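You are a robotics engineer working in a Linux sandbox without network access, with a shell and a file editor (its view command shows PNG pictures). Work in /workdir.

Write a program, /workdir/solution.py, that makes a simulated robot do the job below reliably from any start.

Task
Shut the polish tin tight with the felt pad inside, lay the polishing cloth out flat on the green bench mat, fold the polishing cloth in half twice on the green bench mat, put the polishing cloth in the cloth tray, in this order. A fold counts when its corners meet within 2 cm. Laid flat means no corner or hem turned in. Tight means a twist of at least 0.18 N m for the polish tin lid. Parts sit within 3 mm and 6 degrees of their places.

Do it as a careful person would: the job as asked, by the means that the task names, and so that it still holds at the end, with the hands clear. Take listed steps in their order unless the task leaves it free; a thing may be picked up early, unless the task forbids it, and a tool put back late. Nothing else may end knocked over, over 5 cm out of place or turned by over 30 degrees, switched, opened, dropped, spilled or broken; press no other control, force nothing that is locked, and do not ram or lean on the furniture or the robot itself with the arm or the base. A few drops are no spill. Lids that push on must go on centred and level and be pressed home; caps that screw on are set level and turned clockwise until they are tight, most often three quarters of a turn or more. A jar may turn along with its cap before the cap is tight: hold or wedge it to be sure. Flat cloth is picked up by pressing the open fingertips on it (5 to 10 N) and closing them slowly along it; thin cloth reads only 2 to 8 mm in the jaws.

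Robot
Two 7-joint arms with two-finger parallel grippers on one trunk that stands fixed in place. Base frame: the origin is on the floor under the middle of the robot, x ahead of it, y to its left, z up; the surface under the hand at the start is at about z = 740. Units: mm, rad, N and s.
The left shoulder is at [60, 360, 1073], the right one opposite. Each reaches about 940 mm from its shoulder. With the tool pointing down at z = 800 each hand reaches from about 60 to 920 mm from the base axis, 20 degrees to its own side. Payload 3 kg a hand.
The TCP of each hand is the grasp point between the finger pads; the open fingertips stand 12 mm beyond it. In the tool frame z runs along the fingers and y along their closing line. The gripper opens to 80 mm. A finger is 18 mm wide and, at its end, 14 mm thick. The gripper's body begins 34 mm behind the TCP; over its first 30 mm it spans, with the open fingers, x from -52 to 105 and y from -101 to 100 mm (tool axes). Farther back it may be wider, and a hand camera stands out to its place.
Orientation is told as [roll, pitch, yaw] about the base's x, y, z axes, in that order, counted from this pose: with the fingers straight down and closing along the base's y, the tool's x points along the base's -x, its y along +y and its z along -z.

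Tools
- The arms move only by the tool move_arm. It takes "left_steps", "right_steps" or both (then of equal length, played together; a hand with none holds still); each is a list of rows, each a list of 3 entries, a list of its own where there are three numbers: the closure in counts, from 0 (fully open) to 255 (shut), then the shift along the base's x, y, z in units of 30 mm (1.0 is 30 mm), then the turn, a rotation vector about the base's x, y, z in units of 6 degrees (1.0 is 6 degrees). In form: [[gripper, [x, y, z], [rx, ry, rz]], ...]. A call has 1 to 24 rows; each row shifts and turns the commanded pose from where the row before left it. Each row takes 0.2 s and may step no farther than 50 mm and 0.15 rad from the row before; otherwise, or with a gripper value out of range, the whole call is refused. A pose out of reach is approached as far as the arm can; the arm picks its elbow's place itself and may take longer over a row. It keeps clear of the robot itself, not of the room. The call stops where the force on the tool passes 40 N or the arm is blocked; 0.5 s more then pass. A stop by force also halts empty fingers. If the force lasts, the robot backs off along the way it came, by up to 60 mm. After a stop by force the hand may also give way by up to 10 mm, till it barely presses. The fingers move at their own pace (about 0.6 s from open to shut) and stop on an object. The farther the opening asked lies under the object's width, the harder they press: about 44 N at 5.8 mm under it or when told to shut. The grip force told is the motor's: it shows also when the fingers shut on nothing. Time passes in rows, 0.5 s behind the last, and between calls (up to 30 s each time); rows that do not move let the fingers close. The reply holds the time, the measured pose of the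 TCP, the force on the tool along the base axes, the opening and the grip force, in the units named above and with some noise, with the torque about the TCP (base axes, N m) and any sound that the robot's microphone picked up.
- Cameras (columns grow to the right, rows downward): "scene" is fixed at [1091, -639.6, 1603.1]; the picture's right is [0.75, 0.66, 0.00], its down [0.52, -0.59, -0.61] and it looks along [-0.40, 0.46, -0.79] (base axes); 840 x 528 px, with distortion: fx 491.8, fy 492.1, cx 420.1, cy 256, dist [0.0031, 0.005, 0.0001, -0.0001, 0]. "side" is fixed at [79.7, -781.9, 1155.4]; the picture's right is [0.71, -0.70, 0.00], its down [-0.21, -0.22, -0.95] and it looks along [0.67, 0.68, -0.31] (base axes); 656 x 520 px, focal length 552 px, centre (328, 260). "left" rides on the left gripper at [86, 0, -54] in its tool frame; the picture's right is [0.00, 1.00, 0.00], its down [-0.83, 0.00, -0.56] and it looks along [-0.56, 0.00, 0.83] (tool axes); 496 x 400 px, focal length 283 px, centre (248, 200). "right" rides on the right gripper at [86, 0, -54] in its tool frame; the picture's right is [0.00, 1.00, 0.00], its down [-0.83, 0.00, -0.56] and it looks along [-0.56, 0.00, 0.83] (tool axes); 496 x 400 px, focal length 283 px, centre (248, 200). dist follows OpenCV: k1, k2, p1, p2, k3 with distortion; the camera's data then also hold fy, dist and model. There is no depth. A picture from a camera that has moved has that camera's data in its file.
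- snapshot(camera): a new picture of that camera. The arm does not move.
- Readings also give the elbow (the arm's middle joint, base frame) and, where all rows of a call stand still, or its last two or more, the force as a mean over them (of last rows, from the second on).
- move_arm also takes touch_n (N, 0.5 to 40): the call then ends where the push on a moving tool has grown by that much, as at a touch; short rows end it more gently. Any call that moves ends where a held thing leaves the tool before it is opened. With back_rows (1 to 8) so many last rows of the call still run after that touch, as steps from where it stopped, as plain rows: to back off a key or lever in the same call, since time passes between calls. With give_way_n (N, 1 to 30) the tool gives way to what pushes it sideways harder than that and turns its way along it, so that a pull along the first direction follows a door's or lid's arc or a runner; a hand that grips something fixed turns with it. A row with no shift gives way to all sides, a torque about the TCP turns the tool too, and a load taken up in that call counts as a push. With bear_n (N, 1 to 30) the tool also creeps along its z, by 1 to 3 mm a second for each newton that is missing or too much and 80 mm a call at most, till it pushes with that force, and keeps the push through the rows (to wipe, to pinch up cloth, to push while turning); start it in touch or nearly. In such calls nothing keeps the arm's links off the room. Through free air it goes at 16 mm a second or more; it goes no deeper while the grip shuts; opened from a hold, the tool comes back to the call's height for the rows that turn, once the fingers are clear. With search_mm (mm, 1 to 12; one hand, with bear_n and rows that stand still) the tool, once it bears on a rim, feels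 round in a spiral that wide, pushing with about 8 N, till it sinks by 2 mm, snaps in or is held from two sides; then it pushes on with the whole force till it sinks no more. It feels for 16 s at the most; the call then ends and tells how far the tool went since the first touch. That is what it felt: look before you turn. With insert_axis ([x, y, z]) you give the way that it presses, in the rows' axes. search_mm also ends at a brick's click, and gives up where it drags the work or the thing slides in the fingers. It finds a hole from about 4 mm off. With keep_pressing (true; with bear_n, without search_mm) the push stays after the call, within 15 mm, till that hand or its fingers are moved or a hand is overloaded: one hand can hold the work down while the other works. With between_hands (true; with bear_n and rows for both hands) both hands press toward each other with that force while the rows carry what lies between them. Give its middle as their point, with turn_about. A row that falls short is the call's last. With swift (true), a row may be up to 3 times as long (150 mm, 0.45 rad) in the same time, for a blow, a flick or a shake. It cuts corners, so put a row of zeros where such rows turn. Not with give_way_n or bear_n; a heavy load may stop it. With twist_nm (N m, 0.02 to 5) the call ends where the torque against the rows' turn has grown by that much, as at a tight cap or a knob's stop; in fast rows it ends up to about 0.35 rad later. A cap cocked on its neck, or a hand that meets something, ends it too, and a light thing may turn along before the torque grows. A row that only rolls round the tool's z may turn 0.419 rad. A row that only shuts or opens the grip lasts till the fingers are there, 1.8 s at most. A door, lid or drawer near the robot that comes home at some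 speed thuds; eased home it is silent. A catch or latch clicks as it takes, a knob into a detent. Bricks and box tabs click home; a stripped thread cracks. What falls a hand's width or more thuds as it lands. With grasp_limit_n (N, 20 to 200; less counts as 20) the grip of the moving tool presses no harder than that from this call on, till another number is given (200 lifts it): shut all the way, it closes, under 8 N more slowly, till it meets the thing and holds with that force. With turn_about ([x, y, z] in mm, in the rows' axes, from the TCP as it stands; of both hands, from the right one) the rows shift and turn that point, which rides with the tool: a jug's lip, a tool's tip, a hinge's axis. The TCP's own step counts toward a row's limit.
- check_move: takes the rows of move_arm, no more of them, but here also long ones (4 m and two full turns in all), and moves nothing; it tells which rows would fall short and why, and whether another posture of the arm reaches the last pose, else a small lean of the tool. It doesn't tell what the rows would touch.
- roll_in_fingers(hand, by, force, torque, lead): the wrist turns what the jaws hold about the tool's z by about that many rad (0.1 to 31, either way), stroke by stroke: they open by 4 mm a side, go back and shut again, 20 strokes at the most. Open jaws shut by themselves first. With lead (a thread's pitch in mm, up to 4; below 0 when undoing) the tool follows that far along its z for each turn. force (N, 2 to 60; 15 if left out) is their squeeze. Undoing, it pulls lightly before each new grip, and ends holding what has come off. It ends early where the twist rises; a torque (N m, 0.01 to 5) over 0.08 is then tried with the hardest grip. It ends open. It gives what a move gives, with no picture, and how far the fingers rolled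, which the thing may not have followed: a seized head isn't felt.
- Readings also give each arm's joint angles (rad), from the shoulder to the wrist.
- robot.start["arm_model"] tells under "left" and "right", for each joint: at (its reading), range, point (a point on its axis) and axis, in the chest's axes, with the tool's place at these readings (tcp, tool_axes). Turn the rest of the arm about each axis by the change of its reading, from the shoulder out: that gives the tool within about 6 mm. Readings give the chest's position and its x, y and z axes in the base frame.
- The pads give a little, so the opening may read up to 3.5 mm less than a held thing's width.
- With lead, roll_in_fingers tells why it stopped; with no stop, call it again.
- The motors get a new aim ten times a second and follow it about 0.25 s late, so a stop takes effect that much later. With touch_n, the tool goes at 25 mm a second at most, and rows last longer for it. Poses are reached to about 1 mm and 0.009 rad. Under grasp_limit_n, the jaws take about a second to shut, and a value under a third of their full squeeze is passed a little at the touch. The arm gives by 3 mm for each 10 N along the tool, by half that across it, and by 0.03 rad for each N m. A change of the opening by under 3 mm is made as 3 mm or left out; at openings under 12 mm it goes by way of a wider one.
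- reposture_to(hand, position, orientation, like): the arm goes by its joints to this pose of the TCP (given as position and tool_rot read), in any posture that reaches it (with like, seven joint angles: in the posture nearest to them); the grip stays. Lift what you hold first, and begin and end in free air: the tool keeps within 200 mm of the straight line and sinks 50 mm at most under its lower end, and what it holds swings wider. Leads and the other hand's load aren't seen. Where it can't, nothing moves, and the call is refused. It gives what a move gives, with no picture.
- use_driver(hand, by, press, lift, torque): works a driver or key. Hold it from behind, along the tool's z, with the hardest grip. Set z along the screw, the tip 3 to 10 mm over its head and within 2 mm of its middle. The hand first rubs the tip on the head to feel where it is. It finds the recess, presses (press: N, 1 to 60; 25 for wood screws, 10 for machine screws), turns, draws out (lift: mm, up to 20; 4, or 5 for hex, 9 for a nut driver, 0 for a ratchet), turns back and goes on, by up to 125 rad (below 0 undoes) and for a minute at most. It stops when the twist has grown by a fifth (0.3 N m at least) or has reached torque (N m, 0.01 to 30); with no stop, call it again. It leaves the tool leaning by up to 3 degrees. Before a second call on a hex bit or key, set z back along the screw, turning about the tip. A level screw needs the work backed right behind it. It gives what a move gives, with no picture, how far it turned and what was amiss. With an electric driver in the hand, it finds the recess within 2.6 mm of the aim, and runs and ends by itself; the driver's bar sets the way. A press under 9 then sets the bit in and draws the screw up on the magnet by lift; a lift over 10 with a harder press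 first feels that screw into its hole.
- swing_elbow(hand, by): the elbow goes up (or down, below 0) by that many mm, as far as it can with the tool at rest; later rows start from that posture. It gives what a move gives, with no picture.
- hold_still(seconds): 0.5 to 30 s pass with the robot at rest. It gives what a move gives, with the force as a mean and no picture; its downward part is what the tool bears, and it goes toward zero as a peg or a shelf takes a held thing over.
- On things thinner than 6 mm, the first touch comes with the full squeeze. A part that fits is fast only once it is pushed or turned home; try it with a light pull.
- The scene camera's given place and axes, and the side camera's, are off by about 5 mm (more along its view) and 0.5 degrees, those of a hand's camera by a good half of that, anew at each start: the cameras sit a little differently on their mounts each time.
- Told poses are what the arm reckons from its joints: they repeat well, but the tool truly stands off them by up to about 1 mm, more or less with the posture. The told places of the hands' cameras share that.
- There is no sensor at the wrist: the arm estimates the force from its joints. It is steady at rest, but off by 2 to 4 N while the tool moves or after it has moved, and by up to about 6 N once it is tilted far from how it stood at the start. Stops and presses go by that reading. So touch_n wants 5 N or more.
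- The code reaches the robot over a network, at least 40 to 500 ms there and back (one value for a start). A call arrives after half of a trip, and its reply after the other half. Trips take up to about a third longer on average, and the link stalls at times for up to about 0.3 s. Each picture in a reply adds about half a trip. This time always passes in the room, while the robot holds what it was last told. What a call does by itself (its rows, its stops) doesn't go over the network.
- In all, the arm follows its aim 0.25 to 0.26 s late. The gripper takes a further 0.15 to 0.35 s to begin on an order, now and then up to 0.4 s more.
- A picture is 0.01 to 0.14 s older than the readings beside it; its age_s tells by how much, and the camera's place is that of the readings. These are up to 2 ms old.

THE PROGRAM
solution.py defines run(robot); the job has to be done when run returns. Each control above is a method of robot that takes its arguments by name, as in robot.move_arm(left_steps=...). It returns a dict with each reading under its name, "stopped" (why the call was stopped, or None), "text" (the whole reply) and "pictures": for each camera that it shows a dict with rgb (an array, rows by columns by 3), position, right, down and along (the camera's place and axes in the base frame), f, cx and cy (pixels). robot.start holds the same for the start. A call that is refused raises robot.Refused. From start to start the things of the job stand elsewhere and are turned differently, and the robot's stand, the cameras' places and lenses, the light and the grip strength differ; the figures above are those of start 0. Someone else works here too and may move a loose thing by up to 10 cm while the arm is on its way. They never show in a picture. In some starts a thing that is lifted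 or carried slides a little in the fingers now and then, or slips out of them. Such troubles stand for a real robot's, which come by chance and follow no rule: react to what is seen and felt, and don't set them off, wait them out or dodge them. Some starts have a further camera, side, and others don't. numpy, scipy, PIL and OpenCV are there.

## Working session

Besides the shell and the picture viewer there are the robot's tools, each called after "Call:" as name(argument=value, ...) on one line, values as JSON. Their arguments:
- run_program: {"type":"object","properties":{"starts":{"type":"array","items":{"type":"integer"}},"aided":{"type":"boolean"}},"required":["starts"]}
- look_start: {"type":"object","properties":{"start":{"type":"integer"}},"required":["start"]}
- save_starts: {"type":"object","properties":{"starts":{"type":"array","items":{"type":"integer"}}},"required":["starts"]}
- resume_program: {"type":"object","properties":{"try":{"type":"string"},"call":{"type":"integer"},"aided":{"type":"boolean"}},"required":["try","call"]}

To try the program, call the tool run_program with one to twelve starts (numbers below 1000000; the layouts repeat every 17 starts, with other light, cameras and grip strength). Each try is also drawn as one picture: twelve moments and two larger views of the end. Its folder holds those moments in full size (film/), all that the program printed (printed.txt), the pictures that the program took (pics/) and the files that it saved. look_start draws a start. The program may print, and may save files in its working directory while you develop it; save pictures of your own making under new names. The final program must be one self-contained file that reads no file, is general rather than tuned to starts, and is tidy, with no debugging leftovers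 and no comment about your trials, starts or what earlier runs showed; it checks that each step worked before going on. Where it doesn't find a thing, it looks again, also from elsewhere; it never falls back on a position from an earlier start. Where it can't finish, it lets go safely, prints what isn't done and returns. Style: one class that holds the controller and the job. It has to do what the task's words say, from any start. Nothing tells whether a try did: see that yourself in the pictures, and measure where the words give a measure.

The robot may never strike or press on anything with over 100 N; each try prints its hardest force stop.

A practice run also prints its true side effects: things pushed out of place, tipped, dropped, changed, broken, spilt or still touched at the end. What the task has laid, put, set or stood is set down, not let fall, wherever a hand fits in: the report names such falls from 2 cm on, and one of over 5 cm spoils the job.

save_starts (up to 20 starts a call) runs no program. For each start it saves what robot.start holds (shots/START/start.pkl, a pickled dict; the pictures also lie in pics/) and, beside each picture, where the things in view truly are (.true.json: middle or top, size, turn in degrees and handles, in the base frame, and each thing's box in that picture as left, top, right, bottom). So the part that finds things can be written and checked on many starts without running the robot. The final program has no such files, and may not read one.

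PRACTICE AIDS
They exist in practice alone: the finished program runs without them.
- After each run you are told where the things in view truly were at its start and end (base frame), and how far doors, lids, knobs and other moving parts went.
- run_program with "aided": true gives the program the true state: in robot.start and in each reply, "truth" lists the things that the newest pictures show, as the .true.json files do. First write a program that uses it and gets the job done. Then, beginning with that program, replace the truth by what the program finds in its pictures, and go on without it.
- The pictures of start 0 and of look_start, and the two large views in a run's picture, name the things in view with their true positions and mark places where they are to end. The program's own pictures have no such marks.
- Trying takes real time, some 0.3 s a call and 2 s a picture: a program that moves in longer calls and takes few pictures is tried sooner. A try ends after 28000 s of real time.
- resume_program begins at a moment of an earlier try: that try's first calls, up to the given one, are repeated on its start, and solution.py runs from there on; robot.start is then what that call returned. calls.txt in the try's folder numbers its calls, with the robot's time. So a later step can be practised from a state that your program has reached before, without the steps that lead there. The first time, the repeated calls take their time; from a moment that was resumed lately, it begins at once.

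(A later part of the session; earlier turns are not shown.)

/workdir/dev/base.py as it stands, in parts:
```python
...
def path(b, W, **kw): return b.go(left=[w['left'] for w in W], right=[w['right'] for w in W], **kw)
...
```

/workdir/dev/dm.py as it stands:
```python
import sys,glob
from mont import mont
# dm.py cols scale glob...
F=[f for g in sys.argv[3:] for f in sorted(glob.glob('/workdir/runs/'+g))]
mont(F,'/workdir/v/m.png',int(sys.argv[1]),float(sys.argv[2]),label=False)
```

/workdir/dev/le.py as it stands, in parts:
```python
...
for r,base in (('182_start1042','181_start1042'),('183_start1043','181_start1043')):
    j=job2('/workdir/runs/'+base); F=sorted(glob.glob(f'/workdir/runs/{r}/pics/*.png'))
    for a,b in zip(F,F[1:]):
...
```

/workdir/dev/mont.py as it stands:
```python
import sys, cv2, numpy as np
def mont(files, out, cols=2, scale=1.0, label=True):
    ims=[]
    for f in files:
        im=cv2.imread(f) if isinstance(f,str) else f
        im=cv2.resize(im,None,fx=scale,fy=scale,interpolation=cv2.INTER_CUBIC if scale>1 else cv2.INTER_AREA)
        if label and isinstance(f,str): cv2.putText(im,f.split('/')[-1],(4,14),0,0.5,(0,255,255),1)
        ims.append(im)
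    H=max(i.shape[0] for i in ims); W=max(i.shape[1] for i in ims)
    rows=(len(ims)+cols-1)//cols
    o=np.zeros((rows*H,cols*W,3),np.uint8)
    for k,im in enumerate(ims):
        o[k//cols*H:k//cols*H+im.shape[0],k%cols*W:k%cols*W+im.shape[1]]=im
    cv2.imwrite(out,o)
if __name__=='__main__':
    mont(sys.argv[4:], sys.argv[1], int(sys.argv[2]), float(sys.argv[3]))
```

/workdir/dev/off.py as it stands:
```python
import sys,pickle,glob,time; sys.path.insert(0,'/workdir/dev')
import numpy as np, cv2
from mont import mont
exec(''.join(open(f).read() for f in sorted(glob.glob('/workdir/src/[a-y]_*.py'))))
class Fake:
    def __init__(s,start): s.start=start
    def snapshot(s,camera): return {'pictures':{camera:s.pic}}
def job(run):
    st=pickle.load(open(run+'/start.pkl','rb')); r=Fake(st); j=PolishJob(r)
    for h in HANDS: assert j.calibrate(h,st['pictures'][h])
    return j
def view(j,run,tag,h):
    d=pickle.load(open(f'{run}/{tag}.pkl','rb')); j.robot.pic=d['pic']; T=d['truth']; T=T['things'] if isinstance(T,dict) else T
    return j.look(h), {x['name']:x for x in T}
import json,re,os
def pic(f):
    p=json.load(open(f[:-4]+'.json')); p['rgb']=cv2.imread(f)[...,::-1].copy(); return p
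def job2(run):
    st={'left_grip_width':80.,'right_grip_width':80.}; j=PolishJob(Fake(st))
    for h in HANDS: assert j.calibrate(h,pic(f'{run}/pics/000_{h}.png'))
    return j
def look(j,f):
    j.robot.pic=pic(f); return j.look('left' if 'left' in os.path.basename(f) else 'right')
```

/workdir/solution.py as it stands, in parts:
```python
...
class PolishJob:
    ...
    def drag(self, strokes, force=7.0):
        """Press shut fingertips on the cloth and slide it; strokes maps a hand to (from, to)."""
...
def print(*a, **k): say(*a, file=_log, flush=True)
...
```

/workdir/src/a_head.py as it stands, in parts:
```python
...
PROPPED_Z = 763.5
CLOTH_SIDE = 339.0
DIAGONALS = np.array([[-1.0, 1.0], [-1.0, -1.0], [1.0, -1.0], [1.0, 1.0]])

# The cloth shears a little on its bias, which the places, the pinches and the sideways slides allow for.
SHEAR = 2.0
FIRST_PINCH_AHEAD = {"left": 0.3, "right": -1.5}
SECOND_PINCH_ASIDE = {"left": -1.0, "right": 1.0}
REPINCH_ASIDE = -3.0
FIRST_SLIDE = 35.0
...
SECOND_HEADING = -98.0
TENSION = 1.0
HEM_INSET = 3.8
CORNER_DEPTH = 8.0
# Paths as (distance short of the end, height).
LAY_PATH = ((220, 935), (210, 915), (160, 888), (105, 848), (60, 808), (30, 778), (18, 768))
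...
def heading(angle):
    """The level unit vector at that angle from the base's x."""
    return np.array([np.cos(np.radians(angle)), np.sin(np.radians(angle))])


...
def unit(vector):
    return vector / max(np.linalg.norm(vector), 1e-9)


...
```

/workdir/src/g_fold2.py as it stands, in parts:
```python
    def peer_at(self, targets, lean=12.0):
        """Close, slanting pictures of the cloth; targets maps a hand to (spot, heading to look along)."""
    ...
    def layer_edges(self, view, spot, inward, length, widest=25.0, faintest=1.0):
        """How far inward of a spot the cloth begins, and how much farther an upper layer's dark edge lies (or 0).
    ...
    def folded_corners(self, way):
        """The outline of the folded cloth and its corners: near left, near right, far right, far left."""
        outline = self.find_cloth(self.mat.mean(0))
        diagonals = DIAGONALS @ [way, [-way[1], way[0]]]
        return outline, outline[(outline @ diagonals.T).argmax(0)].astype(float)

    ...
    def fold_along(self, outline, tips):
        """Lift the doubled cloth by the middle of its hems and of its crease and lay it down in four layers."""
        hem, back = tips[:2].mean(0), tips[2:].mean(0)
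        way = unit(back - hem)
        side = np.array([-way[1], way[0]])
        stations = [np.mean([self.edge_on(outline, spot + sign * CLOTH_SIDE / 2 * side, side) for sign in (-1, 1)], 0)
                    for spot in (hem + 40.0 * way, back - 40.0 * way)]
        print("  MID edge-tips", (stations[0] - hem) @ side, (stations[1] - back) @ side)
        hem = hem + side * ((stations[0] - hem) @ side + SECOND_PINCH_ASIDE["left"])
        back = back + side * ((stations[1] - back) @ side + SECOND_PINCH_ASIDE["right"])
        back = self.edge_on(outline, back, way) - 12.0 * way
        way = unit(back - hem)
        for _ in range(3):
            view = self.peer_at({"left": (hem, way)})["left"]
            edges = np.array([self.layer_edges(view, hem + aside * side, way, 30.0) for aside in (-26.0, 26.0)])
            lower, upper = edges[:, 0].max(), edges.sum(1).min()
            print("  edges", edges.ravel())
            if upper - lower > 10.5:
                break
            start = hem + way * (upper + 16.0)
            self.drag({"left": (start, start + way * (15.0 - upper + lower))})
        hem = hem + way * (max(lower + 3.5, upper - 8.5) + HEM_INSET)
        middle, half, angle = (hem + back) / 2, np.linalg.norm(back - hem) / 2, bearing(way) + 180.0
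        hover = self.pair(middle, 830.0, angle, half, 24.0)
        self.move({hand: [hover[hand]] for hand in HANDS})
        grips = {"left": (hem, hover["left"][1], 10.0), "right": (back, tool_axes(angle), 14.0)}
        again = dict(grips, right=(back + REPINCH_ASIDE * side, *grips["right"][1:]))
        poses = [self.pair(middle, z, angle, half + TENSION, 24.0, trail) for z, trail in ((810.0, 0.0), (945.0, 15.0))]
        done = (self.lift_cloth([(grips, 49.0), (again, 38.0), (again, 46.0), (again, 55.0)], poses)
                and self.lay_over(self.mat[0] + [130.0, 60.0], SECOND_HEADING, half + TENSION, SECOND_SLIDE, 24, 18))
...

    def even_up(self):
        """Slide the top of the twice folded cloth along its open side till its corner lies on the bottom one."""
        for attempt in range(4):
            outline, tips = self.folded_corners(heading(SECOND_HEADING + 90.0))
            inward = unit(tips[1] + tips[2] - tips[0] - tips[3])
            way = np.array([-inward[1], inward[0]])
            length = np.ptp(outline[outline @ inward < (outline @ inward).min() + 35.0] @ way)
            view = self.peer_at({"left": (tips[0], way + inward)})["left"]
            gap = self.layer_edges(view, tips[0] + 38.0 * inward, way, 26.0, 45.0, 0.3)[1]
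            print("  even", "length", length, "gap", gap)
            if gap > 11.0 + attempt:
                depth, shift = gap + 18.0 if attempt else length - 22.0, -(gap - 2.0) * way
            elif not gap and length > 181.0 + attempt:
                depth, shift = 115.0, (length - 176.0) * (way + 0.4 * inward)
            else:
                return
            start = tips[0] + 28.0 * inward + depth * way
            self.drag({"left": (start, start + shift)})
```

```bash
cd /workdir/dev; python dm.py 6 1.0 "185_start1069/d*_ev*.png" "185_start1076/d*_ev*.png" "185_start1079/d*_ev*.png" "185_start1079/d*_tray.png" "185_start1069/d*_tray.png" "185_start1071/d*_evpeer.png"; grep -A14 ' edges' ../runs/185_start1069/log.txt | cut -c1-150; grep -h -A1 "  even" ../runs/18[45]_*/log.txt | grep rect | tr '\n' ' '; grep -B3 -A8 'pinched \[2.9, 3.0' ../runs/185_start1073/log.txt | cut -c1-200; grep -E "pinched|match|rect|Stopp" ../runs/185_start1073/log.txt | cut -c1-100
```

```text
  edges [ -9.7  13.5 -11.5  16.8]
  lack [ 8.6 13.6] [761.1 760.9]
  lack [0.  7.8] [760.6 758. ]
  lack [ 0.5 -1.4] [760.6 757.8]
  pinched [2.5, 7.3]
PULL [18.6 13.9 13.3 20.8]
  [118] HANG A(14,37,z32) B(17,3,z37) C(7,4,z41) D(13,15,z33)
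  lack [5.9 7.2] [764.5 763.9]
  lack [5.6 5.6] [761.4 760. ]
  lack [0.8 3.9] [761.1 759. ]
  lack [0.4 0.1] [761.  758.7]
  [131 t=270.2] folded TRUE (623,-26,2) (628,-55,2) (625,-62,2) (624,-33,1) open 0.27 top 775.0
     FOLD2 A(-4,18,z2) B(5,-10,z2) C(3,-18,z2) D(-3,11,z1) max 36.1
  even length 177.8287695689138 gap 5.25
  rect [177.9 180. ] 1.02
  rect [176.4 180.2] 1.02   rect [175.1 177.1] 1.01   rect [176.1 177.3] 1.0   rect [176.4 176.9] 1.01   rect [177.1 179.8] 1.02   rect [178.2 180. ] 1.03   rect [176.4 176.7] 1.0   rect [177.9 184.3] 0.96   rect [174.8 177.3] 1.0   rect [174.9 176.4] 0.98   rect [181.5 182.7] 1.07   rect [175.1 179. ] 0.99   rect [177.9 180. ] 1.02   rect [176.4 179.5] 1.02   rect [175.6 176.6] 1.01   rect [175.4 175.4] 0.98   rect [174.9 175.1] 0.99   rect [175.5 177.4] 0.99   rect [174.1 178.9] 0.99   rect [174.  183.6] 1.02   rect [175.8 176.9] 0.99   rect [175.4 176.1] 1.0   rect [174.9 175.9] 0.99   lack [6.7 7.6] [760.8 761.1]
  lack [4.5 4.4] [758.2 757.6]
  lack [-0.3 -0.6] [758.  757.4]
  pinched [2.9, 3.0]
PULL [20.1 19.  20.  18.1]
  [164] HANG A(-25,-7,z37) B(314,-2,z35) C(322,8,z38) D(-16,4,z38)
  [170 t=338.2] folded TRUE (700,149,3) (587,-173,2) (589,-181,1) (701,141,1) open 0.53 top 761.0
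     T-B [-3.4  7.3] [-4.4  7. ]
  rect [181.2 355.6] 1.01
  match aside 9.999999999999998 short {'left': -0.0, 'right': -0.0}
  [178 t=350.6] folded TRUE (695,142,3) (586,-180,3) (589,-181,1) (701,141,1) open 0.52 top 763.0
     T-B [-6.  -0.9] [-3.2  0. ]
  pinched [0.0, 3.1]
  pinched [2.9, 3.0]
  rect [181.2 355.6] 1.01
  match aside 9.999999999999998 short {'left': -0.0, 'right': -0.0}
  rect [178.6 347.5] 0.99
  match aside 0.0 short {'left': -0.0, 'right': np.float64(-2.4168458248402658)}
  pinched [4.4, 7.7]
  rect [174.9 175.1] 0.99
  rect [169.9 184.5] 0.99
  rect [172.3 181.3] 1.02
```

View /workdir/v/m.png

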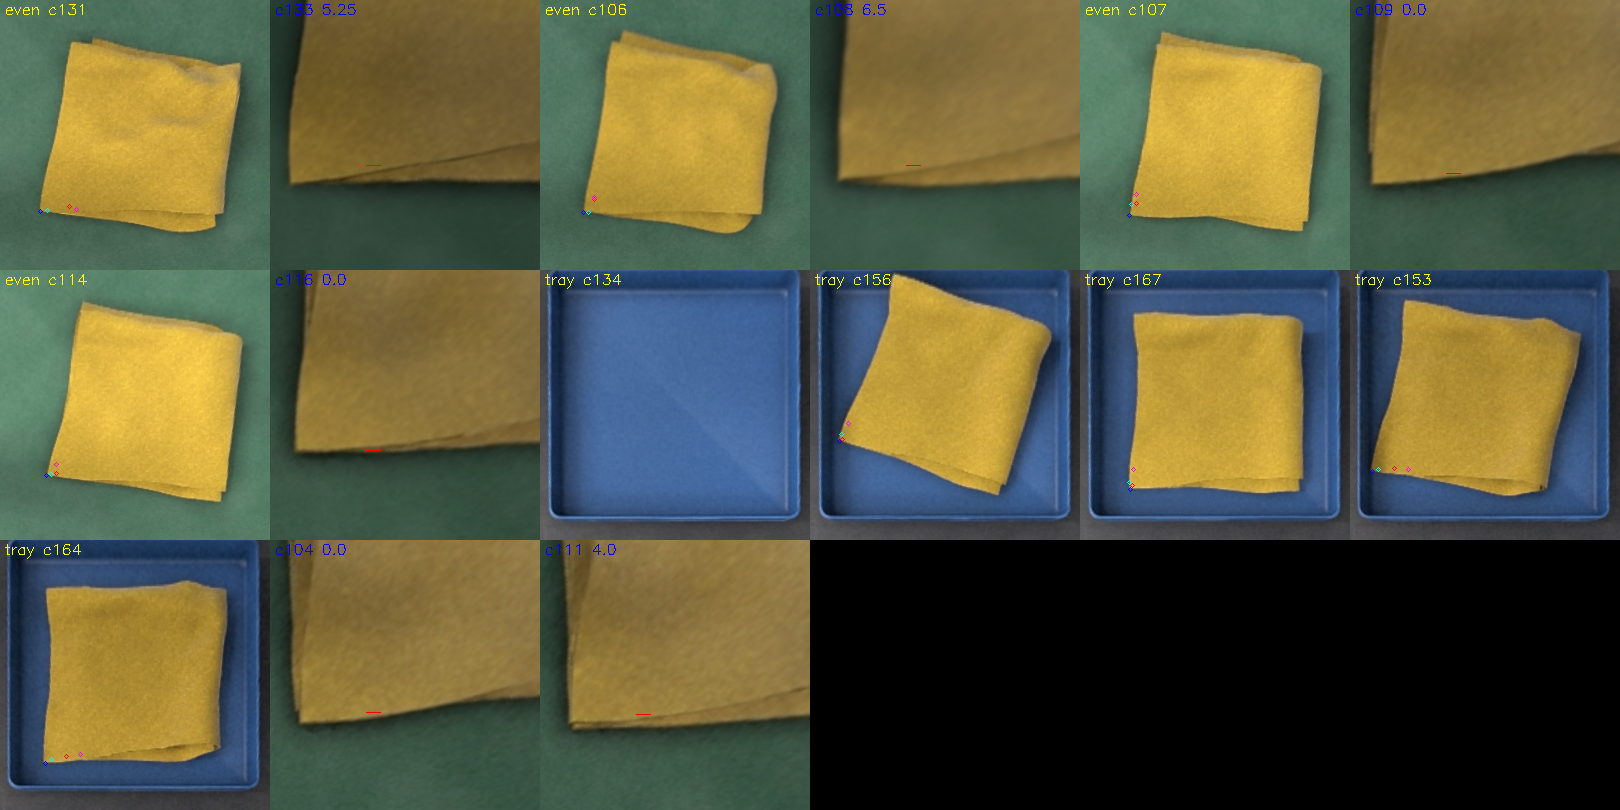

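```bash
cd /workdir; cp -r src src_185; python - <<'E'
p='src/g_fold2.py'; s=open(p).read()
old=s[s.index('    def even_up'):]
new='''    def even_up(self):
        """Slide the top of the twice folded cloth along its open side till its corner lies on the bottom one.

        A top that falls short shows as a gap inside the outline, and one that juts out makes the open side longer.
        """
        for attempt in range(4):
            outline, tips = self.folded_corners(heading(SECOND_HEADING + 90.0))
            inward = unit(tips[1] + tips[2] - tips[0] - tips[3])
            way = np.array([-inward[1], inward[0]])
            length = np.ptp(outline[outline @ inward < (outline @ inward).min() + 35.0] @ way)
            view = self.peer_at({"left": (tips[0], way + inward)})["left"]
            gap = self.layer_edges(view, tips[0] + 38.0 * inward, way, 26.0, 45.0, 0.3)[1]
            print("  even", "length", length, "gap", gap)
            if gap > 12.0 + attempt:
                depth, shift = gap + 18.0 if attempt else length - 22.0, -(gap - 2.0) * way
            elif length - gap / 2 > FOLDED_SIDE + 4.0 + attempt:
                depth, shift = 115.0, (length - FOLDED_SIDE) * (way + 0.4 * inward)
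            else:
                return
            start = tips[0] + 28.0 * inward + depth * way
            self.drag({"left": (start, start + shift)})
'''
s=s.replace(old,new)
s=s.replace("hem = hem + way * (max(lower + 3.5, upper - 8.5) + HEM_INSET)","hem = hem + way * max(lower + 7.3, upper - 4.7)")
s=s.replace('''        """Lift the doubled cloth by the middle of its hems and of its crease and lay it down in four layers."""''','''        """Lift the doubled cloth by the middle of its hems and of its crease and lay it down in four layers.

        The hems are first staggered at their middle, so that the left fingers press on both of them.
        """''')
open(p,'w').write(s)
p='src/h_tray.py'; s=open(p).read()
open(p,'w').write(s)
p='src/a_head.py'; s=open(p).read()
s=s.replace('HEM_INSET = 3.8\nCORNER_DEPTH = 8.0\n','').replace('"right": 1.0}\nREPINCH','"right": 0.5}\nREPINCH')
s=s.replace('CLOTH_SIDE = 339.0\n','CLOTH_SIDE = 339.0\nFOLDED_SIDE = 176.0\nCORNER_DEPTH = 8.0\n')
open(p,'w').write(s)
E
bash dev/final.sh; sed -n 14,62p solution.py; grep -n 'print' solution.py; cat src/d_tin.py
```

```text
undefined set() set()
unused ['__init__']
1010 solution.py
STEPS = ("shut the polish tin over the felt pad", "lay the cloth out flat", "fold the cloth twice",
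         "put the cloth in the tray")
HANDS = ("left", "right")
SHOULDER = {"left": np.array([60.0, 360.0, 1073.0]), "right": np.array([60.0, -360.0, 1073.0])}
TOOL_DOWN = np.diag([-1.0, 1.0, -1.0])
CAMERA_PLACE = np.array([86.0, 0.0, -54.0])
CAMERA_AXES = np.array([[0.0, 1.0, 0.0], [-0.8264, 0.0, -0.563], [-0.563, 0.0, 0.8264]])
OPEN = 80.0
FINGERTIP = 12.0
FINGER_HALF_WIDTH = 9.0
DRAG_REACH = 866.0
STRAIGHT_ELBOW = 0.42
STILL = [0.0, 0.0, 0.0]

Disc = collections.namedtuple("Disc", "name radius top warm clear")
PAD = Disc("felt pad", 20.8, 752.0, False, 0.8)
LID = Disc("lid", 28.9, 752.0, False, 0.65)
TIN = Disc("tin", 23.5, 780.0, True, 0.82)
PAD_IN_TIN = Disc("felt pad", 20.8, 779.0, False, 0.75)
LID_ON_TIN = Disc("lidded tin", 28.5, 783.0, False, 0.65)
HOVER_Z = 822.0
NECK_Z = 788.6
MAT_Z = 744.0
TRAY_RIM_Z = 770.0
CLOTH_Z = 745.5
PROPPED_Z = 763.5
CLOTH_SIDE = 339.0
FOLDED_SIDE = 176.0
CORNER_DEPTH = 8.0
DIAGONALS = np.array([[-1.0, 1.0], [-1.0, -1.0], [1.0, -1.0], [1.0, 1.0]])

# The cloth shears a little on its bias, which the places, the pinches and the sideways slides allow for.
SHEAR = 2.0
FIRST_PINCH_AHEAD = {"left": 0.3, "right": -1.5}
SECOND_PINCH_ASIDE = {"left": -1.0, "right": 0.5}
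REPINCH_ASIDE = -3.0
FIRST_SLIDE = 35.0
SECOND_SLIDE = 14.0
# The headings in which the two folds are laid down, and the pull on a crease while it is carried.
FIRST_HEADING = -18.0
SECOND_HEADING = -98.0
TENSION = 1.0
# Paths as (distance short of the end, height).
LAY_PATH = ((220, 935), (210, 915), (160, 888), (105, 848), (60, 808), (30, 778), (18, 768))
TRAY_PATH = ((160, 815), (125, 790), (100, 772), (0, 766))


def heading(angle):
    """The level unit vector at that angle from the base's x."""
1005:            print(f"Stopped: {problem}. Not done: {'; '.join(STEPS[self.steps_done:])}.")
    # --------------------------------------------------------------- the tin

    @staticmethod
    def tone(disc, rgb):
        """What sets a disc off from the bench: its brightness or, for the tin's mouth, its warm colour."""
        if disc.warm:
            return np.log((rgb[..., 0] + 10.0) / (rgb[..., 2] + 10.0))
        return np.log(rgb.mean(2) + 10.0)

    def fit_circle(self, view, disc, centre):
        """The centre and radius of a bright top's edge nearest to a guess, and the share of it that is clear."""
        ways, radius = np.array([heading(angle) for angle in range(0, 360, 5)]), disc.radius
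        for span in (3.0, 1.6):
            radii = radius + np.arange(-span, span + 0.01, 0.1)
            shade = self.tone(disc, self.colours(view, centre + ways[:, None] * radii[:, None], disc.top))
            fall = np.nan_to_num(-np.gradient(gaussian_filter1d(shade, 3.0, axis=1), 0.1, axis=1))
            weight = (fall - 0.6 * fall.max(1, keepdims=True)).clip(1e-9)
            points = centre + ways * (weight @ radii / weight.sum(1))[:, None]
            fit = least_squares(lambda circle: np.linalg.norm(points - circle[:2], axis=1) - circle[2],
                                [*centre, radius], loss="cauchy", f_scale=0.3)
            centre, radius = fit.x[:2], fit.x[2]
        return centre, radius, np.mean((np.abs(fit.fun) < 0.8) & (fall.max(1) > 0.05))

    def circles(self, view, disc, spot, reach):
        """Fits of the few places near a spot that look most like a disc's top."""
        low, high = np.round(spot - reach - disc.radius), spot + reach + disc.radius
        shade = self.tone(disc, self.plan_view(view, low, high, disc.top))
        slopes = np.nan_to_num(np.dstack(np.gradient(cv2.GaussianBlur(shade, (0, 0), 1.0))[::-1]))
        score = sum(np.roll(np.tanh(slopes @ way.astype(np.float32) / -0.06),
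                            -np.round(disc.radius * way[::-1]).astype(int), (0, 1))
                    for way in map(heading, range(0, 360, 10)))
        peaks = np.argwhere((score == maximum_filter(score, 25)) & (score > 10.0))
        return [self.fit_circle(view, disc, peak[::-1] + low) for peak in peaks[np.argsort(-score[tuple(peaks.T)])][:4]]

    def discs_seen(self, disc, spot, reach, slack=0.0):
        """The centres near a spot where the last picture shows a disc of the right size."""
        fits = sorted(self.circles(self.view, disc, spot, reach), key=lambda fit: -fit[2])
        return [centre for centre, radius, share in fits
                if abs(radius - disc.radius) < 1.1 + 2.0 * slack and share > disc.clear - slack
                and (disc not in (PAD, LID) or self.tin is None or np.linalg.norm(centre - self.tin) > 40.0)]

    def search(self, disc, last):
        """Yield where a disc may be: first where it was last, then what is seen from several places beside the mat."""
        if last is not None:
            yield last
        beside = np.array([self.mat[:, 0].mean(), self.mat[1, 1] + 130.0])
        for offset in ((0, 0), (-90, -60), (90, -60), (0, 120)):
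            spot = beside + offset
            self.move({"left": [(at(spot - [75, 0], 1000.0), tool_axes(0, -10), None)]}, settle=2)
            self.view = self.look("left")
            self.neighbours = self.discs_seen(PAD, spot, 210.0, 0.15) + self.discs_seen(TIN, spot, 210.0, 0.15)
            yield from self.discs_seen(disc, spot, 210.0, 0.15)

    def clearance(self, spot, own):
        """How far a spot is from the nearest of the round things, leaving out the one at its own place."""
        return min([np.linalg.norm(spot - other) for other in self.neighbours if np.linalg.norm(own - other) > 25.0],
                   default=np.inf)

    def free_yaw(self, centre):
        """The yaw that keeps the open fingers round a centre clear of its neighbours."""
        def room(yaw):
            return min(85.0, *(self.clearance(centre + side * heading(yaw + 90.0), centre) for side in (-50.0, 50.0)))
        return max((0, -20, 20, -40, 40, -60, 60, -80, 80), key=room)

    def locate(self, disc, last=None, yaw=None):
        """Bring the left hand beside a disc and give its centre as seen from close by."""
        for guess in self.search(disc, last):
            for _ in range(3):
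                turn = self.free_yaw(guess) if yaw is None else yaw
                spot = at(guess + 48.0 * heading(turn), HOVER_Z)
                self.move({"left": [(spot, self.lean_to_reach("left", spot, turn, 20)[1], None)]}, settle=2)
                self.view = self.look("left")
                seen = self.discs_seen(disc, guess, 100.0)
                if not seen:
                    break
                if np.linalg.norm(seen[0] - guess) < 12.0:
                    return seen[0]
                guess = seen[0]
        raise RuntimeError(f"the {disc.name} is not found")

    def holds(self, disc):
        return self.opening["left"] == 0.0 and abs(self.width("left") + 1.0 - 2.0 * disc.radius) < 5.0

    def release(self, disc):
        self.move({"left": [(None, None, 2.0 * disc.radius + 11.0)]}, settle=2)
        self.move({"left": [(at(self.position("left"), HOVER_Z), None, None)]})
        self.move({"left": [(None, None, OPEN)]})

    def set_down(self, disc, place, axes):
        """Put a disc back on the bench, if it is still held, and lift the open hand."""
        if self.holds(disc):
            self.move({"left": [(at(self.position("left"), 812.0), None, None), (at(place, 812.0), axes, None),
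                                (place + [0, 0, 12], axes, None)]}, step=20.0)
            self.move({"left": [(place, axes, None)]}, step=4.0, touch_n=8.0)
        self.release(disc)

    def take(self, disc, depth, grip):
        """Pick a disc off the bench, its top that far below the TCP, and give the pose it was taken in.

        A disc beyond the upright hand's reach is first set nearer.
        """
        for _ in range(7):
            centre = self.locate(disc)
            lean, axes = self.lean_to_reach("left", at(centre + [8, 0], disc.top), most=26)
            axes = axes if lean else tool_axes(self.yaw("left"))
            place = at(centre - 8.0 * axes[:2, 2], disc.top + depth + FINGER_HALF_WIDTH * np.sin(np.radians(lean)))
            opening = min(2.0 * disc.radius + 20.0, OPEN)
            if (self.move({"left": [(at(place, HOVER_Z), axes, opening), (at(place, 785.0), axes, opening)]})
                    and self.move({"left": [(place, axes, opening)]}, step=10.0, settle=2, touch_n=12.0)):
                self.move({"left": [(None, None, 0.0)]}, settle=2, grasp_limit_n=grip)
                print("   gripped", self.width("left"), lean, self.position("left") - place)
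            if not (self.holds(disc) and self.move({"left": [(at(place, 805.0), axes, None)]}, step=12.0)):
                self.release(disc)
            elif lean:
                outward = bearing(centre - SHOULDER["left"][:2])
                spots = [SHOULDER["left"][:2] + 770.0 * heading(outward + turn) for turn in (0, 3, -3, 6, -6, 9, 12)]
                spot = max(spots, key=lambda spot: min(self.clearance(spot, centre), spot[1] - self.mat[1, 1] + 50, 90))
                self.set_down(disc, at(spot, place[2]), axes)
            else:
                return place, axes
        raise RuntimeError(f"the {disc.name} can't be picked up")

    def touch_tin(self, disc, touch_z):
        """Lower a held disc over the tin till the hand feels it; give how much too high that was, or None."""
        yaw = self.yaw("left")
        for _ in range(3):
            tin, axes = self.locate(TIN, self.tin, yaw), tool_axes(yaw)
            self.tin = tin
            self.move({"left": [(at(tin, HOVER_Z), axes, None), (at(tin, touch_z + 14.0), axes, None)]}, 20.0, 2)
            if self.holds(disc):
                self.move({"left": [(at(tin, touch_z - 6.0), axes, None)]}, step=2.0, touch_n=6.0)
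            print("   touch", self.position("left"), bool(self.reading["stopped"]))
            if not self.holds(disc):
                break
            if self.reading["stopped"]:
                return self.position("left")[2] - touch_z
            self.move({"left": [(at(tin, HOVER_Z), axes, None)]}, step=12.0)
        return None

    def insert_pad(self):
        self.tin = self.locate(TIN)
        for _ in range(5):
            pose = self.take(PAD, 6.0, 20.0)
            excess = self.touch_tin(PAD, TIN.top + FINGERTIP)
            if excess is not None and excess < 2.5:
                self.rise(["left"], 2.5)
                self.release(PAD)
            else:
                self.set_down(PAD, *pose)
            tin = self.tin = self.locate(TIN, self.tin)
            red, green, _ = self.plan_view(self.view, tin - 10.0, tin + 10.0, PAD_IN_TIN.top).mean((0, 1))
            print("   pad?", red / green, self.circles(self.view, PAD_IN_TIN, tin, 6.0)[:1])
            if red < 1.12 * green and self.discs_seen(PAD_IN_TIN, tin, 6.0):
                return
        raise RuntimeError("the felt pad is not in the tin")

    def twist(self, angle, force, torque):
        """Press down and turn the left hand clockwise; give the angle turned and whether the torque ended it."""
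        start, opening = self.yaw("left"), self.opening["left"]
        turn = [0.0, 0.0, -np.radians(angle) / 17]
        self.play({"left": [(opening, STILL, STILL)] * 7 + [(opening, STILL, turn)] * 17},
                  bear_n=force, twist_nm=torque)
        print("   turned", round(start - self.yaw("left")), self.position("left"), bool(self.reading["stopped"]))
        return start - self.yaw("left"), "torque" in (self.reading["stopped"] or "")

    def start_thread(self):
        """Press the held lid on the neck and turn it; give the angle turned if it sank with the thread, else 0."""
        for options in ({}, {"search_mm": 4.0}):
            self.play({"left": [(0.0, STILL, STILL)] * 10}, bear_n=12.0, **options)
            print("   pressed", self.position("left"), self.reading["left_force"], options)
            if self.position("left")[2] < NECK_Z + 1.5:
                break
        height, turned = self.position("left")[2], 0.0
        for _ in range(4):
            if turned < 90.0 and self.holds(LID):
                turned += self.twist(self.yaw("left") + 190.0, 10.0, 0.25)[0]
        threaded = self.holds(LID) and turned >= 90.0 and height - self.position("left")[2] > turned / 180.0
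        return turned if threaded else 0.0

    def seat_lid(self):
        """Start the lid on the tin's thread and let it go; give the angle turned."""
        for _ in range(5):
            place, axes = self.take(LID, 3.0, 200.0)
            yaw = self.yaw("left")
            turned = self.touch_tin(LID, NECK_Z) is not None and self.start_thread()
            self.rise(["left"], 0.3 * max(self.reading["left_force"][2], 0.0))
            if turned:
                self.tin = self.position("left")[:2]
                self.release(LID)
                self.move({"left": [(None, tool_axes(self.yaw("left") / 2), None)]})
                return turned
            self.move({"left": [(None, tool_axes(turn), None) for turn in np.linspace(self.yaw("left"), yaw, 3)]})
            self.set_down(LID, place, axes)
        raise RuntimeError("the lid is not on the tin")

    def tighten_lid(self, turned):
        """Turn the lid tight with the fingertips pressed on its top.

        Pressed down with 30 N the tin bears about 0.3 N m before it turns along. The torque reading is rough,
        so the lid counts as tight only when it has stopped three strokes running, or seven short of a full turn.
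        """
        stops = 0
        for _ in range(20):
            self.tin = self.locate(LID_ON_TIN, self.tin, 0.0)
            if stops >= (3 if turned > 350.0 else 7):
                print("   total", turned)
                return
            self.move({"left": [(at(self.tin, 812.0), tool_axes(), 34.0), (at(self.tin, 798.0), None, None)]}, settle=2)
            angle, stopped = self.twist(34.0 if stops or turned > 350.0 else 120.0, 30.0, 0.23)
            turned += angle
            stops = 0 if not stopped else stops + 1 if angle < 20.0 else 1
            self.rise(["left"], 30.0)
        raise RuntimeError("the lid is not tight")

    def shut_tin(self):
        self.insert_pad()
        self.tighten_lid(self.seat_lid())
```

Call:
run_program(starts=[178,179,180,181,182,183,184,185,186,187,188,189])

```text
start 178: the program ran to its end; ended at 481 s after 226 calls; force stops 1, the hardest at 40 N; side effects: none; picture: runs/186_start178/film.png
truly, at the start (base frame, mm): polish tin middle [643.0, 227.0, 760.0], turned -96.0 degrees; felt pad middle [763.0, 354.0, 746.0], turned -60.0 degrees; polish tin lid middle [762.0, 238.0, 746.0], turned -73.0 degrees; polishing cloth middle [765.0, -29.0, 759.0], its own corners [[660.0, 30.0, 745.0], [696.0, -147.0, 745.0], [853.0, -96.0, 745.0], [822.0, 88.0, 745.0]], 33% lying open; green bench mat top [765.0, -50.0, 744.0], turned -90.0 degrees; cloth tray top [765.0, -415.0, 744.0], turned -90.0 degrees
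truly, at the end (base frame, mm): polish tin middle [668.0, 312.0, 760.0], turned -127.0 degrees; felt pad middle [668.0, 311.0, 773.0], turned -90.0 degrees; polish tin lid middle [668.0, 312.0, 776.0], turned -113.0 degrees; polishing cloth middle [764.0, -416.0, 749.0], its own corners [[682.0, -329.0, 750.0], [685.0, -331.0, 746.0], [698.0, -331.0, 747.0], [688.0, -329.0, 748.0]], 26% lying open; green bench mat top [765.0, -50.0, 744.0], turned -90.0 degrees; cloth tray top [765.0, -415.0, 744.0], turned -90.0 degrees; cloth tray middle [765.0, -415.0, 755.0], turned -90.0 degrees

start 179: the program ran to its end; ended at 412 s after 220 calls; force stops 1, the hardest at 40 N; side effects: none; picture: runs/186_start179/film.png
truly, at the start (base frame, mm): polish tin middle [662.0, 237.0, 760.0], turned -115.0 degrees; felt pad middle [740.0, 241.0, 746.0], turned -95.0 degrees; polish tin lid middle [840.0, 257.0, 746.0], turned -87.0 degrees; polishing cloth middle [765.0, -29.0, 759.0], its own corners [[660.0, 30.0, 745.0], [696.0, -147.0, 745.0], [853.0, -97.0, 745.0], [822.0, 87.0, 745.0]], 33% lying open; green bench mat top [765.0, -50.0, 744.0], turned -90.0 degrees; cloth tray top [765.0, -415.0, 744.0], turned -90.0 degrees; cloth tray middle [765.0, -415.0, 755.0], turned -90.0 degrees
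truly, at the end (base frame, mm): polish tin middle [679.0, 235.0, 760.0], turned -123.0 degrees; felt pad middle [680.0, 235.0, 773.0], turned -103.0 degrees; polish tin lid middle [679.0, 235.0, 776.0], turned -104.0 degrees; polishing cloth middle [762.0, -414.0, 749.0], its own corners [[678.0, -338.0, 751.0], [675.0, -340.0, 745.0], [687.0, -325.0, 745.0], [689.0, -327.0, 747.0]], 27% lying open; green bench mat top [765.0, -50.0, 744.0], turned -90.0 degrees; cloth tray top [765.0, -415.0, 744.0], turned -90.0 degrees; cloth tray middle [765.0, -415.0, 755.0], turned -90.0 degrees

start 180: the program ran to its end; ended at 424 s after 209 calls; force stops 0; side effects: none; picture: runs/186_start180/film.png
truly, at the start (base frame, mm): polish tin middle [641.0, 261.0, 760.0], turned -126.0 degrees; felt pad middle [688.0, 371.0, 746.0], turned -117.0 degrees; polish tin lid middle [797.0, 219.0, 746.0], turned -83.0 degrees; polishing cloth middle [765.0, -29.0, 759.0], its own corners [[660.0, 30.0, 745.0], [696.0, -147.0, 745.0], [853.0, -96.0, 745.0], [822.0, 88.0, 745.0]], 33% lying open; green bench mat top [765.0, -50.0, 744.0], turned -90.0 degrees; cloth tray top [765.0, -415.0, 744.0], turned -90.0 degrees; cloth tray middle [765.0, -415.0, 755.0], turned -90.0 degrees
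truly, at the end (base frame, mm): polish tin middle [657.0, 263.0, 760.0], turned 174.0 degrees; felt pad middle [660.0, 263.0, 773.0], turned -179.0 degrees; polish tin lid middle [657.0, 263.0, 776.0], turned -152.0 degrees; polishing cloth middle [763.0, -415.0, 749.0], its own corners [[678.0, -338.0, 750.0], [680.0, -334.0, 746.0], [686.0, -331.0, 747.0], [687.0, -331.0, 748.0]], 26% lying open; green bench mat top [765.0, -50.0, 744.0], turned -90.0 degrees; cloth tray top [765.0, -415.0, 744.0], turned -90.0 degrees; cloth tray middle [765.0, -415.0, 755.0], turned -90.0 degrees

start 181: the program ran to its end; ended at 492 s after 266 calls; force stops 1, the hardest at 40 N; side effects: none; picture: runs/186_start181/film.png
truly, at the start (base frame, mm): polish tin middle [745.0, 230.0, 760.0], turned -119.0 degrees; felt pad middle [833.0, 360.0, 746.0], turned -63.0 degrees; polish tin lid middle [849.0, 232.0, 746.0], turned -77.0 degrees; polishing cloth middle [765.0, -29.0, 759.0], its own corners [[660.0, 30.0, 745.0], [696.0, -147.0, 745.0], [853.0, -97.0, 745.0], [822.0, 87.0, 745.0]], 33% lying open; green bench mat top [765.0, -50.0, 744.0], turned -90.0 degrees; cloth tray top [765.0, -415.0, 744.0], turned -90.0 degrees
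truly, at the end (base frame, mm): polish tin middle [784.0, 302.0, 760.0], turned -156.0 degrees; felt pad middle [785.0, 302.0, 773.0], turned -103.0 degrees; polish tin lid middle [784.0, 302.0, 776.0], turned -127.0 degrees; polishing cloth middle [761.0, -422.0, 750.0], its own corners [[682.0, -331.0, 750.0], [676.0, -353.0, 745.0], [687.0, -354.0, 747.0], [689.0, -323.0, 745.0]], 27% lying open; green bench mat top [765.0, -50.0, 744.0], turned -90.0 degrees; cloth tray top [765.0, -415.0, 744.0], turned -90.0 degrees; cloth tray middle [765.0, -415.0, 755.0], turned -90.0 degrees

start 182: the program ran to its end; ended at 398 s after 218 calls; force stops 1, the hardest at 40 N; side effects: none; picture: runs/186_start182/film.png
truly, at the start (base frame, mm): polish tin middle [654.0, 242.0, 760.0], turned -108.0 degrees; felt pad middle [735.0, 303.0, 746.0], turned -108.0 degrees; polish tin lid middle [850.0, 252.0, 746.0], turned -105.0 degrees; polishing cloth middle [765.0, -29.0, 759.0], its own corners [[660.0, 30.0, 745.0], [696.0, -147.0, 745.0], [853.0, -96.0, 745.0], [822.0, 88.0, 745.0]], 33% lying open; green bench mat top [765.0, -50.0, 744.0], turned -90.0 degrees; cloth tray top [765.0, -415.0, 744.0], turned -90.0 degrees; cloth tray middle [765.0, -415.0, 755.0], turned -90.0 degrees
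truly, at the end (base frame, mm): polish tin middle [670.0, 240.0, 760.0], turned -137.0 degrees; felt pad middle [672.0, 239.0, 773.0], turned -137.0 degrees; polish tin lid middle [670.0, 240.0, 776.0], turned -142.0 degrees; polishing cloth middle [761.0, -421.0, 750.0], its own corners [[684.0, -333.0, 748.0], [674.0, -343.0, 746.0], [708.0, -323.0, 748.0], [677.0, -350.0, 747.0]], 27% lying open; green bench mat top [765.0, -50.0, 744.0], turned -90.0 degrees; cloth tray top [765.0, -415.0, 744.0], turned -90.0 degrees; cloth tray middle [765.0, -415.0, 755.0], turned -90.0 degrees

start 183: the program ran to its end; ended at 409 s after 220 calls; force stops 0; side effects: none; picture: runs/186_start183/film.png
truly, at the start (base frame, mm): polish tin middle [729.0, 239.0, 760.0], turned -95.0 degrees; felt pad middle [846.0, 340.0, 746.0], turned -59.0 degrees; polish tin lid middle [824.0, 233.0, 746.0], turned -81.0 degrees; polishing cloth middle [765.0, -29.0, 759.0], its own corners [[660.0, 30.0, 745.0], [696.0, -147.0, 745.0], [853.0, -96.0, 745.0], [822.0, 88.0, 745.0]], 33% lying open; green bench mat top [765.0, -50.0, 744.0], turned -90.0 degrees; cloth tray top [765.0, -415.0, 744.0], turned -90.0 degrees
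truly, at the end (base frame, mm): polish tin middle [805.0, 311.0, 760.0], turned -119.0 degrees; felt pad middle [807.0, 312.0, 773.0], turned -78.0 degrees; polish tin lid middle [805.0, 311.0, 776.0], turned -117.0 degrees; polishing cloth middle [770.0, -424.0, 750.0], its own corners [[701.0, -329.0, 749.0], [705.0, -331.0, 746.0], [719.0, -332.0, 747.0], [703.0, -327.0, 747.0]], 26% lying open; green bench mat top [765.0, -50.0, 744.0], turned -90.0 degrees; cloth tray top [765.0, -415.0, 744.0], turned -90.0 degrees; cloth tray middle [765.0, -415.0, 755.0], turned -90.0 degrees

start 184: the program ran to its end; ended at 404 s after 221 calls; force stops 0; side effects: none; picture: runs/186_start184/film.png
truly, at the start (base frame, mm): polish tin middle [645.0, 237.0, 760.0], turned -65.0 degrees; felt pad middle [679.0, 352.0, 746.0], turned -54.0 degrees; polish tin lid middle [832.0, 255.0, 746.0], turned -79.0 degrees; polishing cloth middle [765.0, -29.0, 759.0], its own corners [[660.0, 30.0, 745.0], [696.0, -147.0, 745.0], [853.0, -97.0, 745.0], [822.0, 87.0, 745.0]], 33% lying open; green bench mat top [765.0, -50.0, 744.0], turned -90.0 degrees; cloth tray top [765.0, -415.0, 744.0], turned -90.0 degrees; cloth tray middle [765.0, -415.0, 755.0], turned -90.0 degrees
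truly, at the end (base frame, mm): polish tin middle [659.0, 234.0, 760.0], turned -79.0 degrees; felt pad middle [660.0, 231.0, 773.0], turned -69.0 degrees; polish tin lid middle [659.0, 234.0, 776.0], turned -100.0 degrees; polishing cloth middle [762.0, -415.0, 749.0], its own corners [[677.0, -329.0, 750.0], [680.0, -335.0, 746.0], [693.0, -332.0, 747.0], [685.0, -329.0, 748.0]], 26% lying open; green bench mat top [765.0, -50.0, 744.0], turned -90.0 degrees; cloth tray top [765.0, -415.0, 744.0], turned -90.0 degrees; cloth tray middle [765.0, -415.0, 755.0], turned -90.0 degrees

start 185: the program ran to its end; ended at 468 s after 259 calls; force stops 1, the hardest at 40 N; side effects: none; picture: runs/186_start185/film.png
truly, at the start (base frame, mm): polish tin middle [726.0, 248.0, 760.0], turned -79.0 degrees; felt pad middle [793.0, 366.0, 746.0], turned -71.0 degrees; polish tin lid middle [855.0, 244.0, 746.0], turned -110.0 degrees; polishing cloth middle [765.0, -29.0, 759.0], its own corners [[660.0, 30.0, 745.0], [696.0, -147.0, 745.0], [853.0, -96.0, 745.0], [822.0, 88.0, 745.0]], 33% lying open; green bench mat top [765.0, -50.0, 744.0], turned -90.0 degrees; cloth tray top [765.0, -415.0, 744.0], turned -90.0 degrees; cloth tray middle [765.0, -415.0, 755.0], turned -90.0 degrees
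truly, at the end (base frame, mm): polish tin middle [742.0, 338.0, 760.0], turned -114.0 degrees; felt pad middle [745.0, 338.0, 773.0], turned -103.0 degrees; polish tin lid middle [742.0, 338.0, 776.0], turned -147.0 degrees; polishing cloth middle [764.0, -415.0, 749.0], its own corners [[680.0, -328.0, 750.0], [685.0, -334.0, 747.0], [696.0, -333.0, 747.0], [690.0, -328.0, 748.0]], 26% lying open; green bench mat top [765.0, -50.0, 744.0], turned -90.0 degrees; cloth tray top [765.0, -415.0, 744.0], turned -90.0 degrees; cloth tray middle [765.0, -415.0, 755.0], turned -90.0 degrees

start 186: the program ran to its end; ended at 382 s after 178 calls; force stops 1, the hardest at 40 N; side effects: none; picture: runs/186_start186/film.png
truly, at the start (base frame, mm): polish tin middle [697.0, 284.0, 760.0], turned -88.0 degrees; felt pad middle [760.0, 357.0, 746.0], turned -83.0 degrees; polish tin lid middle [804.0, 240.0, 746.0], turned -113.0 degrees; polishing cloth middle [765.0, -29.0, 759.0], its own corners [[660.0, 30.0, 745.0], [696.0, -147.0, 745.0], [853.0, -97.0, 745.0], [822.0, 87.0, 745.0]], 33% lying open; green bench mat top [765.0, -50.0, 744.0], turned -90.0 degrees; cloth tray top [765.0, -415.0, 744.0], turned -90.0 degrees
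truly, at the end (base frame, mm): polish tin middle [710.0, 283.0, 760.0], turned -109.0 degrees; felt pad middle [711.0, 283.0, 773.0], turned -105.0 degrees; polish tin lid middle [710.0, 283.0, 776.0], turned -142.0 degrees; polishing cloth middle [769.0, -408.0, 749.0], its own corners [[707.0, -309.0, 750.0], [704.0, -312.0, 746.0], [720.0, -312.0, 747.0], [709.0, -309.0, 748.0]], 26% lying open; green bench mat top [765.0, -50.0, 744.0], turned -90.0 degrees; cloth tray top [765.0, -415.0, 744.0], turned -90.0 degrees; cloth tray middle [765.0, -415.0, 755.0], turned -90.0 degrees

start 187: the program ran to its end; ended at 377 s after 192 calls; force stops 1, the hardest at 40 N; side effects: none; picture: runs/186_start187/film.png
truly, at the start (base frame, mm): polish tin middle [674.0, 251.0, 760.0], turned -78.0 degrees; felt pad middle [795.0, 379.0, 746.0], turned -65.0 degrees; polish tin lid middle [816.0, 240.0, 746.0], turned -101.0 degrees; polishing cloth middle [765.0, -29.0, 759.0], its own corners [[660.0, 30.0, 745.0], [696.0, -147.0, 745.0], [853.0, -96.0, 745.0], [822.0, 88.0, 745.0]], 33% lying open; green bench mat top [765.0, -50.0, 744.0], turned -90.0 degrees; cloth tray top [765.0, -415.0, 744.0], turned -90.0 degrees
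truly, at the end (base frame, mm): polish tin middle [683.0, 250.0, 760.0], turned -89.0 degrees; felt pad middle [685.0, 249.0, 773.0], turned -77.0 degrees; polish tin lid middle [683.0, 250.0, 776.0], turned -119.0 degrees; polishing cloth middle [769.0, -416.0, 749.0], its own corners [[702.0, -319.0, 750.0], [709.0, -317.0, 746.0], [719.0, -318.0, 747.0], [709.0, -316.0, 748.0]], 26% lying open; green bench mat top [765.0, -50.0, 744.0], turned -90.0 degrees; cloth tray top [765.0, -415.0, 744.0], turned -90.0 degrees; cloth tray middle [765.0, -415.0, 755.0], turned -90.0 degrees

start 188: the program ran to its end; ended at 388 s after 213 calls; force stops 0; side effects: none; picture: runs/186_start188/film.png
truly, at the start (base frame, mm): polish tin middle [687.0, 235.0, 760.0], turned -112.0 degrees; felt pad middle [807.0, 321.0, 746.0], turned -122.0 degrees; polish tin lid middle [805.0, 237.0, 746.0], turned -76.0 degrees; polishing cloth middle [765.0, -29.0, 759.0], its own corners [[660.0, 30.0, 745.0], [696.0, -147.0, 745.0], [853.0, -97.0, 745.0], [822.0, 87.0, 745.0]], 33% lying open; green bench mat top [765.0, -50.0, 744.0], turned -90.0 degrees; cloth tray top [765.0, -415.0, 744.0], turned -90.0 degrees; cloth tray middle [765.0, -415.0, 755.0], turned -90.0 degrees
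truly, at the end (base frame, mm): polish tin middle [722.0, 301.0, 760.0], turned -146.0 degrees; felt pad middle [723.0, 300.0, 773.0], turned -156.0 degrees; polish tin lid middle [722.0, 301.0, 776.0], turned -122.0 degrees; polishing cloth middle [763.0, -418.0, 749.0], its own corners [[681.0, -329.0, 750.0], [686.0, -336.0, 746.0], [695.0, -336.0, 746.0], [686.0, -330.0, 748.0]], 26% lying open; green bench mat top [765.0, -50.0, 744.0], turned -90.0 degrees; cloth tray top [765.0, -415.0, 744.0], turned -90.0 degrees; cloth tray middle [765.0, -415.0, 755.0], turned -90.0 degrees

start 189: the program ran to its end; ended at 508 s after 239 calls; force stops 1, the hardest at 40 N; side effects: none; picture: runs/186_start189/film.png
truly, at the start (base frame, mm): polish tin middle [633.0, 241.0, 760.0], turned -107.0 degrees; felt pad middle [719.0, 248.0, 746.0], turned -114.0 degrees; polish tin lid middle [827.0, 230.0, 746.0], turned -102.0 degrees; polishing cloth middle [765.0, -29.0, 759.0], its own corners [[660.0, 30.0, 745.0], [696.0, -147.0, 745.0], [853.0, -96.0, 745.0], [822.0, 88.0, 745.0]], 33% lying open; green bench mat top [765.0, -50.0, 744.0], turned -90.0 degrees; cloth tray top [765.0, -415.0, 744.0], turned -90.0 degrees
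truly, at the end (base frame, mm): polish tin middle [649.0, 235.0, 760.0], turned -133.0 degrees; felt pad middle [649.0, 234.0, 773.0], turned -140.0 degrees; polish tin lid middle [649.0, 235.0, 776.0], turned -136.0 degrees; polishing cloth middle [766.0, -414.0, 749.0], its own corners [[695.0, -327.0, 750.0], [695.0, -326.0, 746.0], [703.0, -321.0, 747.0], [698.0, -320.0, 748.0]], 26% lying open; green bench mat top [765.0, -50.0, 744.0], turned -90.0 degrees; cloth tray top [765.0, -415.0, 744.0], turned -90.0 degrees; cloth tray middle [765.0, -415.0, 755.0], turned -90.0 degrees
```

```bash
cd /workdir; cp solution.py fallback_186.py; ls runs/186_start178; tail -n 3 runs/186_*/printed.txt | cut -c1-200
```

```text
calls.txt
film
film.png
pics
printed.txt
solution.py
==> runs/186_start178/printed.txt <==

==> runs/186_start179/printed.txt <==

==> runs/186_start180/printed.txt <==

==> runs/186_start181/printed.txt <==

==> runs/186_start182/printed.txt <==

==> runs/186_start183/printed.txt <==

==> runs/186_start184/printed.txt <==

==> runs/186_start185/printed.txt <==

==> runs/186_start186/printed.txt <==

==> runs/186_start187/printed.txt <==

==> runs/186_start188/printed.txt <==

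==> runs/186_start189/printed.txt <==
```

```bash
cd /workdir/dev; for s in 181 182; do ls ../runs/186_start$s/pics/*.png | tail -22 | xargs -n1 basename | tr '\n' ' '; echo; done; cat > seq.py <<'E'
from off import *
import sys
ims=[]
for r in sys.argv[2:]:
    F=sorted(glob.glob(f'/workdir/runs/{r}/pics/*.png'))[-int(sys.argv[1]):]
    for f in F:
        im=cv2.resize(cv2.imread(f),None,fx=0.64,fy=0.64,interpolation=cv2.INTER_AREA); cv2.putText(im,r[-3:]+' '+os.path.basename(f)[:-4],(4,14),0,0.5,(0,255,255),1); ims.append(im)
while len(ims)%6: ims.append(ims[0]*0)
cv2.imwrite('/workdir/v/m.png',np.vstack([np.hstack(ims[i:i+6]) for i in range(0,len(ims),6)]))
E
python seq.py 18 186_start181 186_start182
```

```text
205_right.png 211_right.png 216_right.png 219_left.png 220_right.png 234_right.png 237_left.png 238_right.png 243_right.png 245_left.png 246_right.png 248_left.png 271_right.png 274_left.png 279_right.png 281_left.png 283_right.png 285_right.png 299_right.png 301_right.png 307_right.png 309_right.png 
140_right.png 146_right.png 151_right.png 157_right.png 163_right.png 165_left.png 166_right.png 182_right.png 185_left.png 186_right.png 188_left.png 193_left.png 217_right.png 219_left.png 225_right.png 227_left.png 229_right.png 231_right.png 247_right.png 249_right.png 254_right.png 256_right.png 
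```

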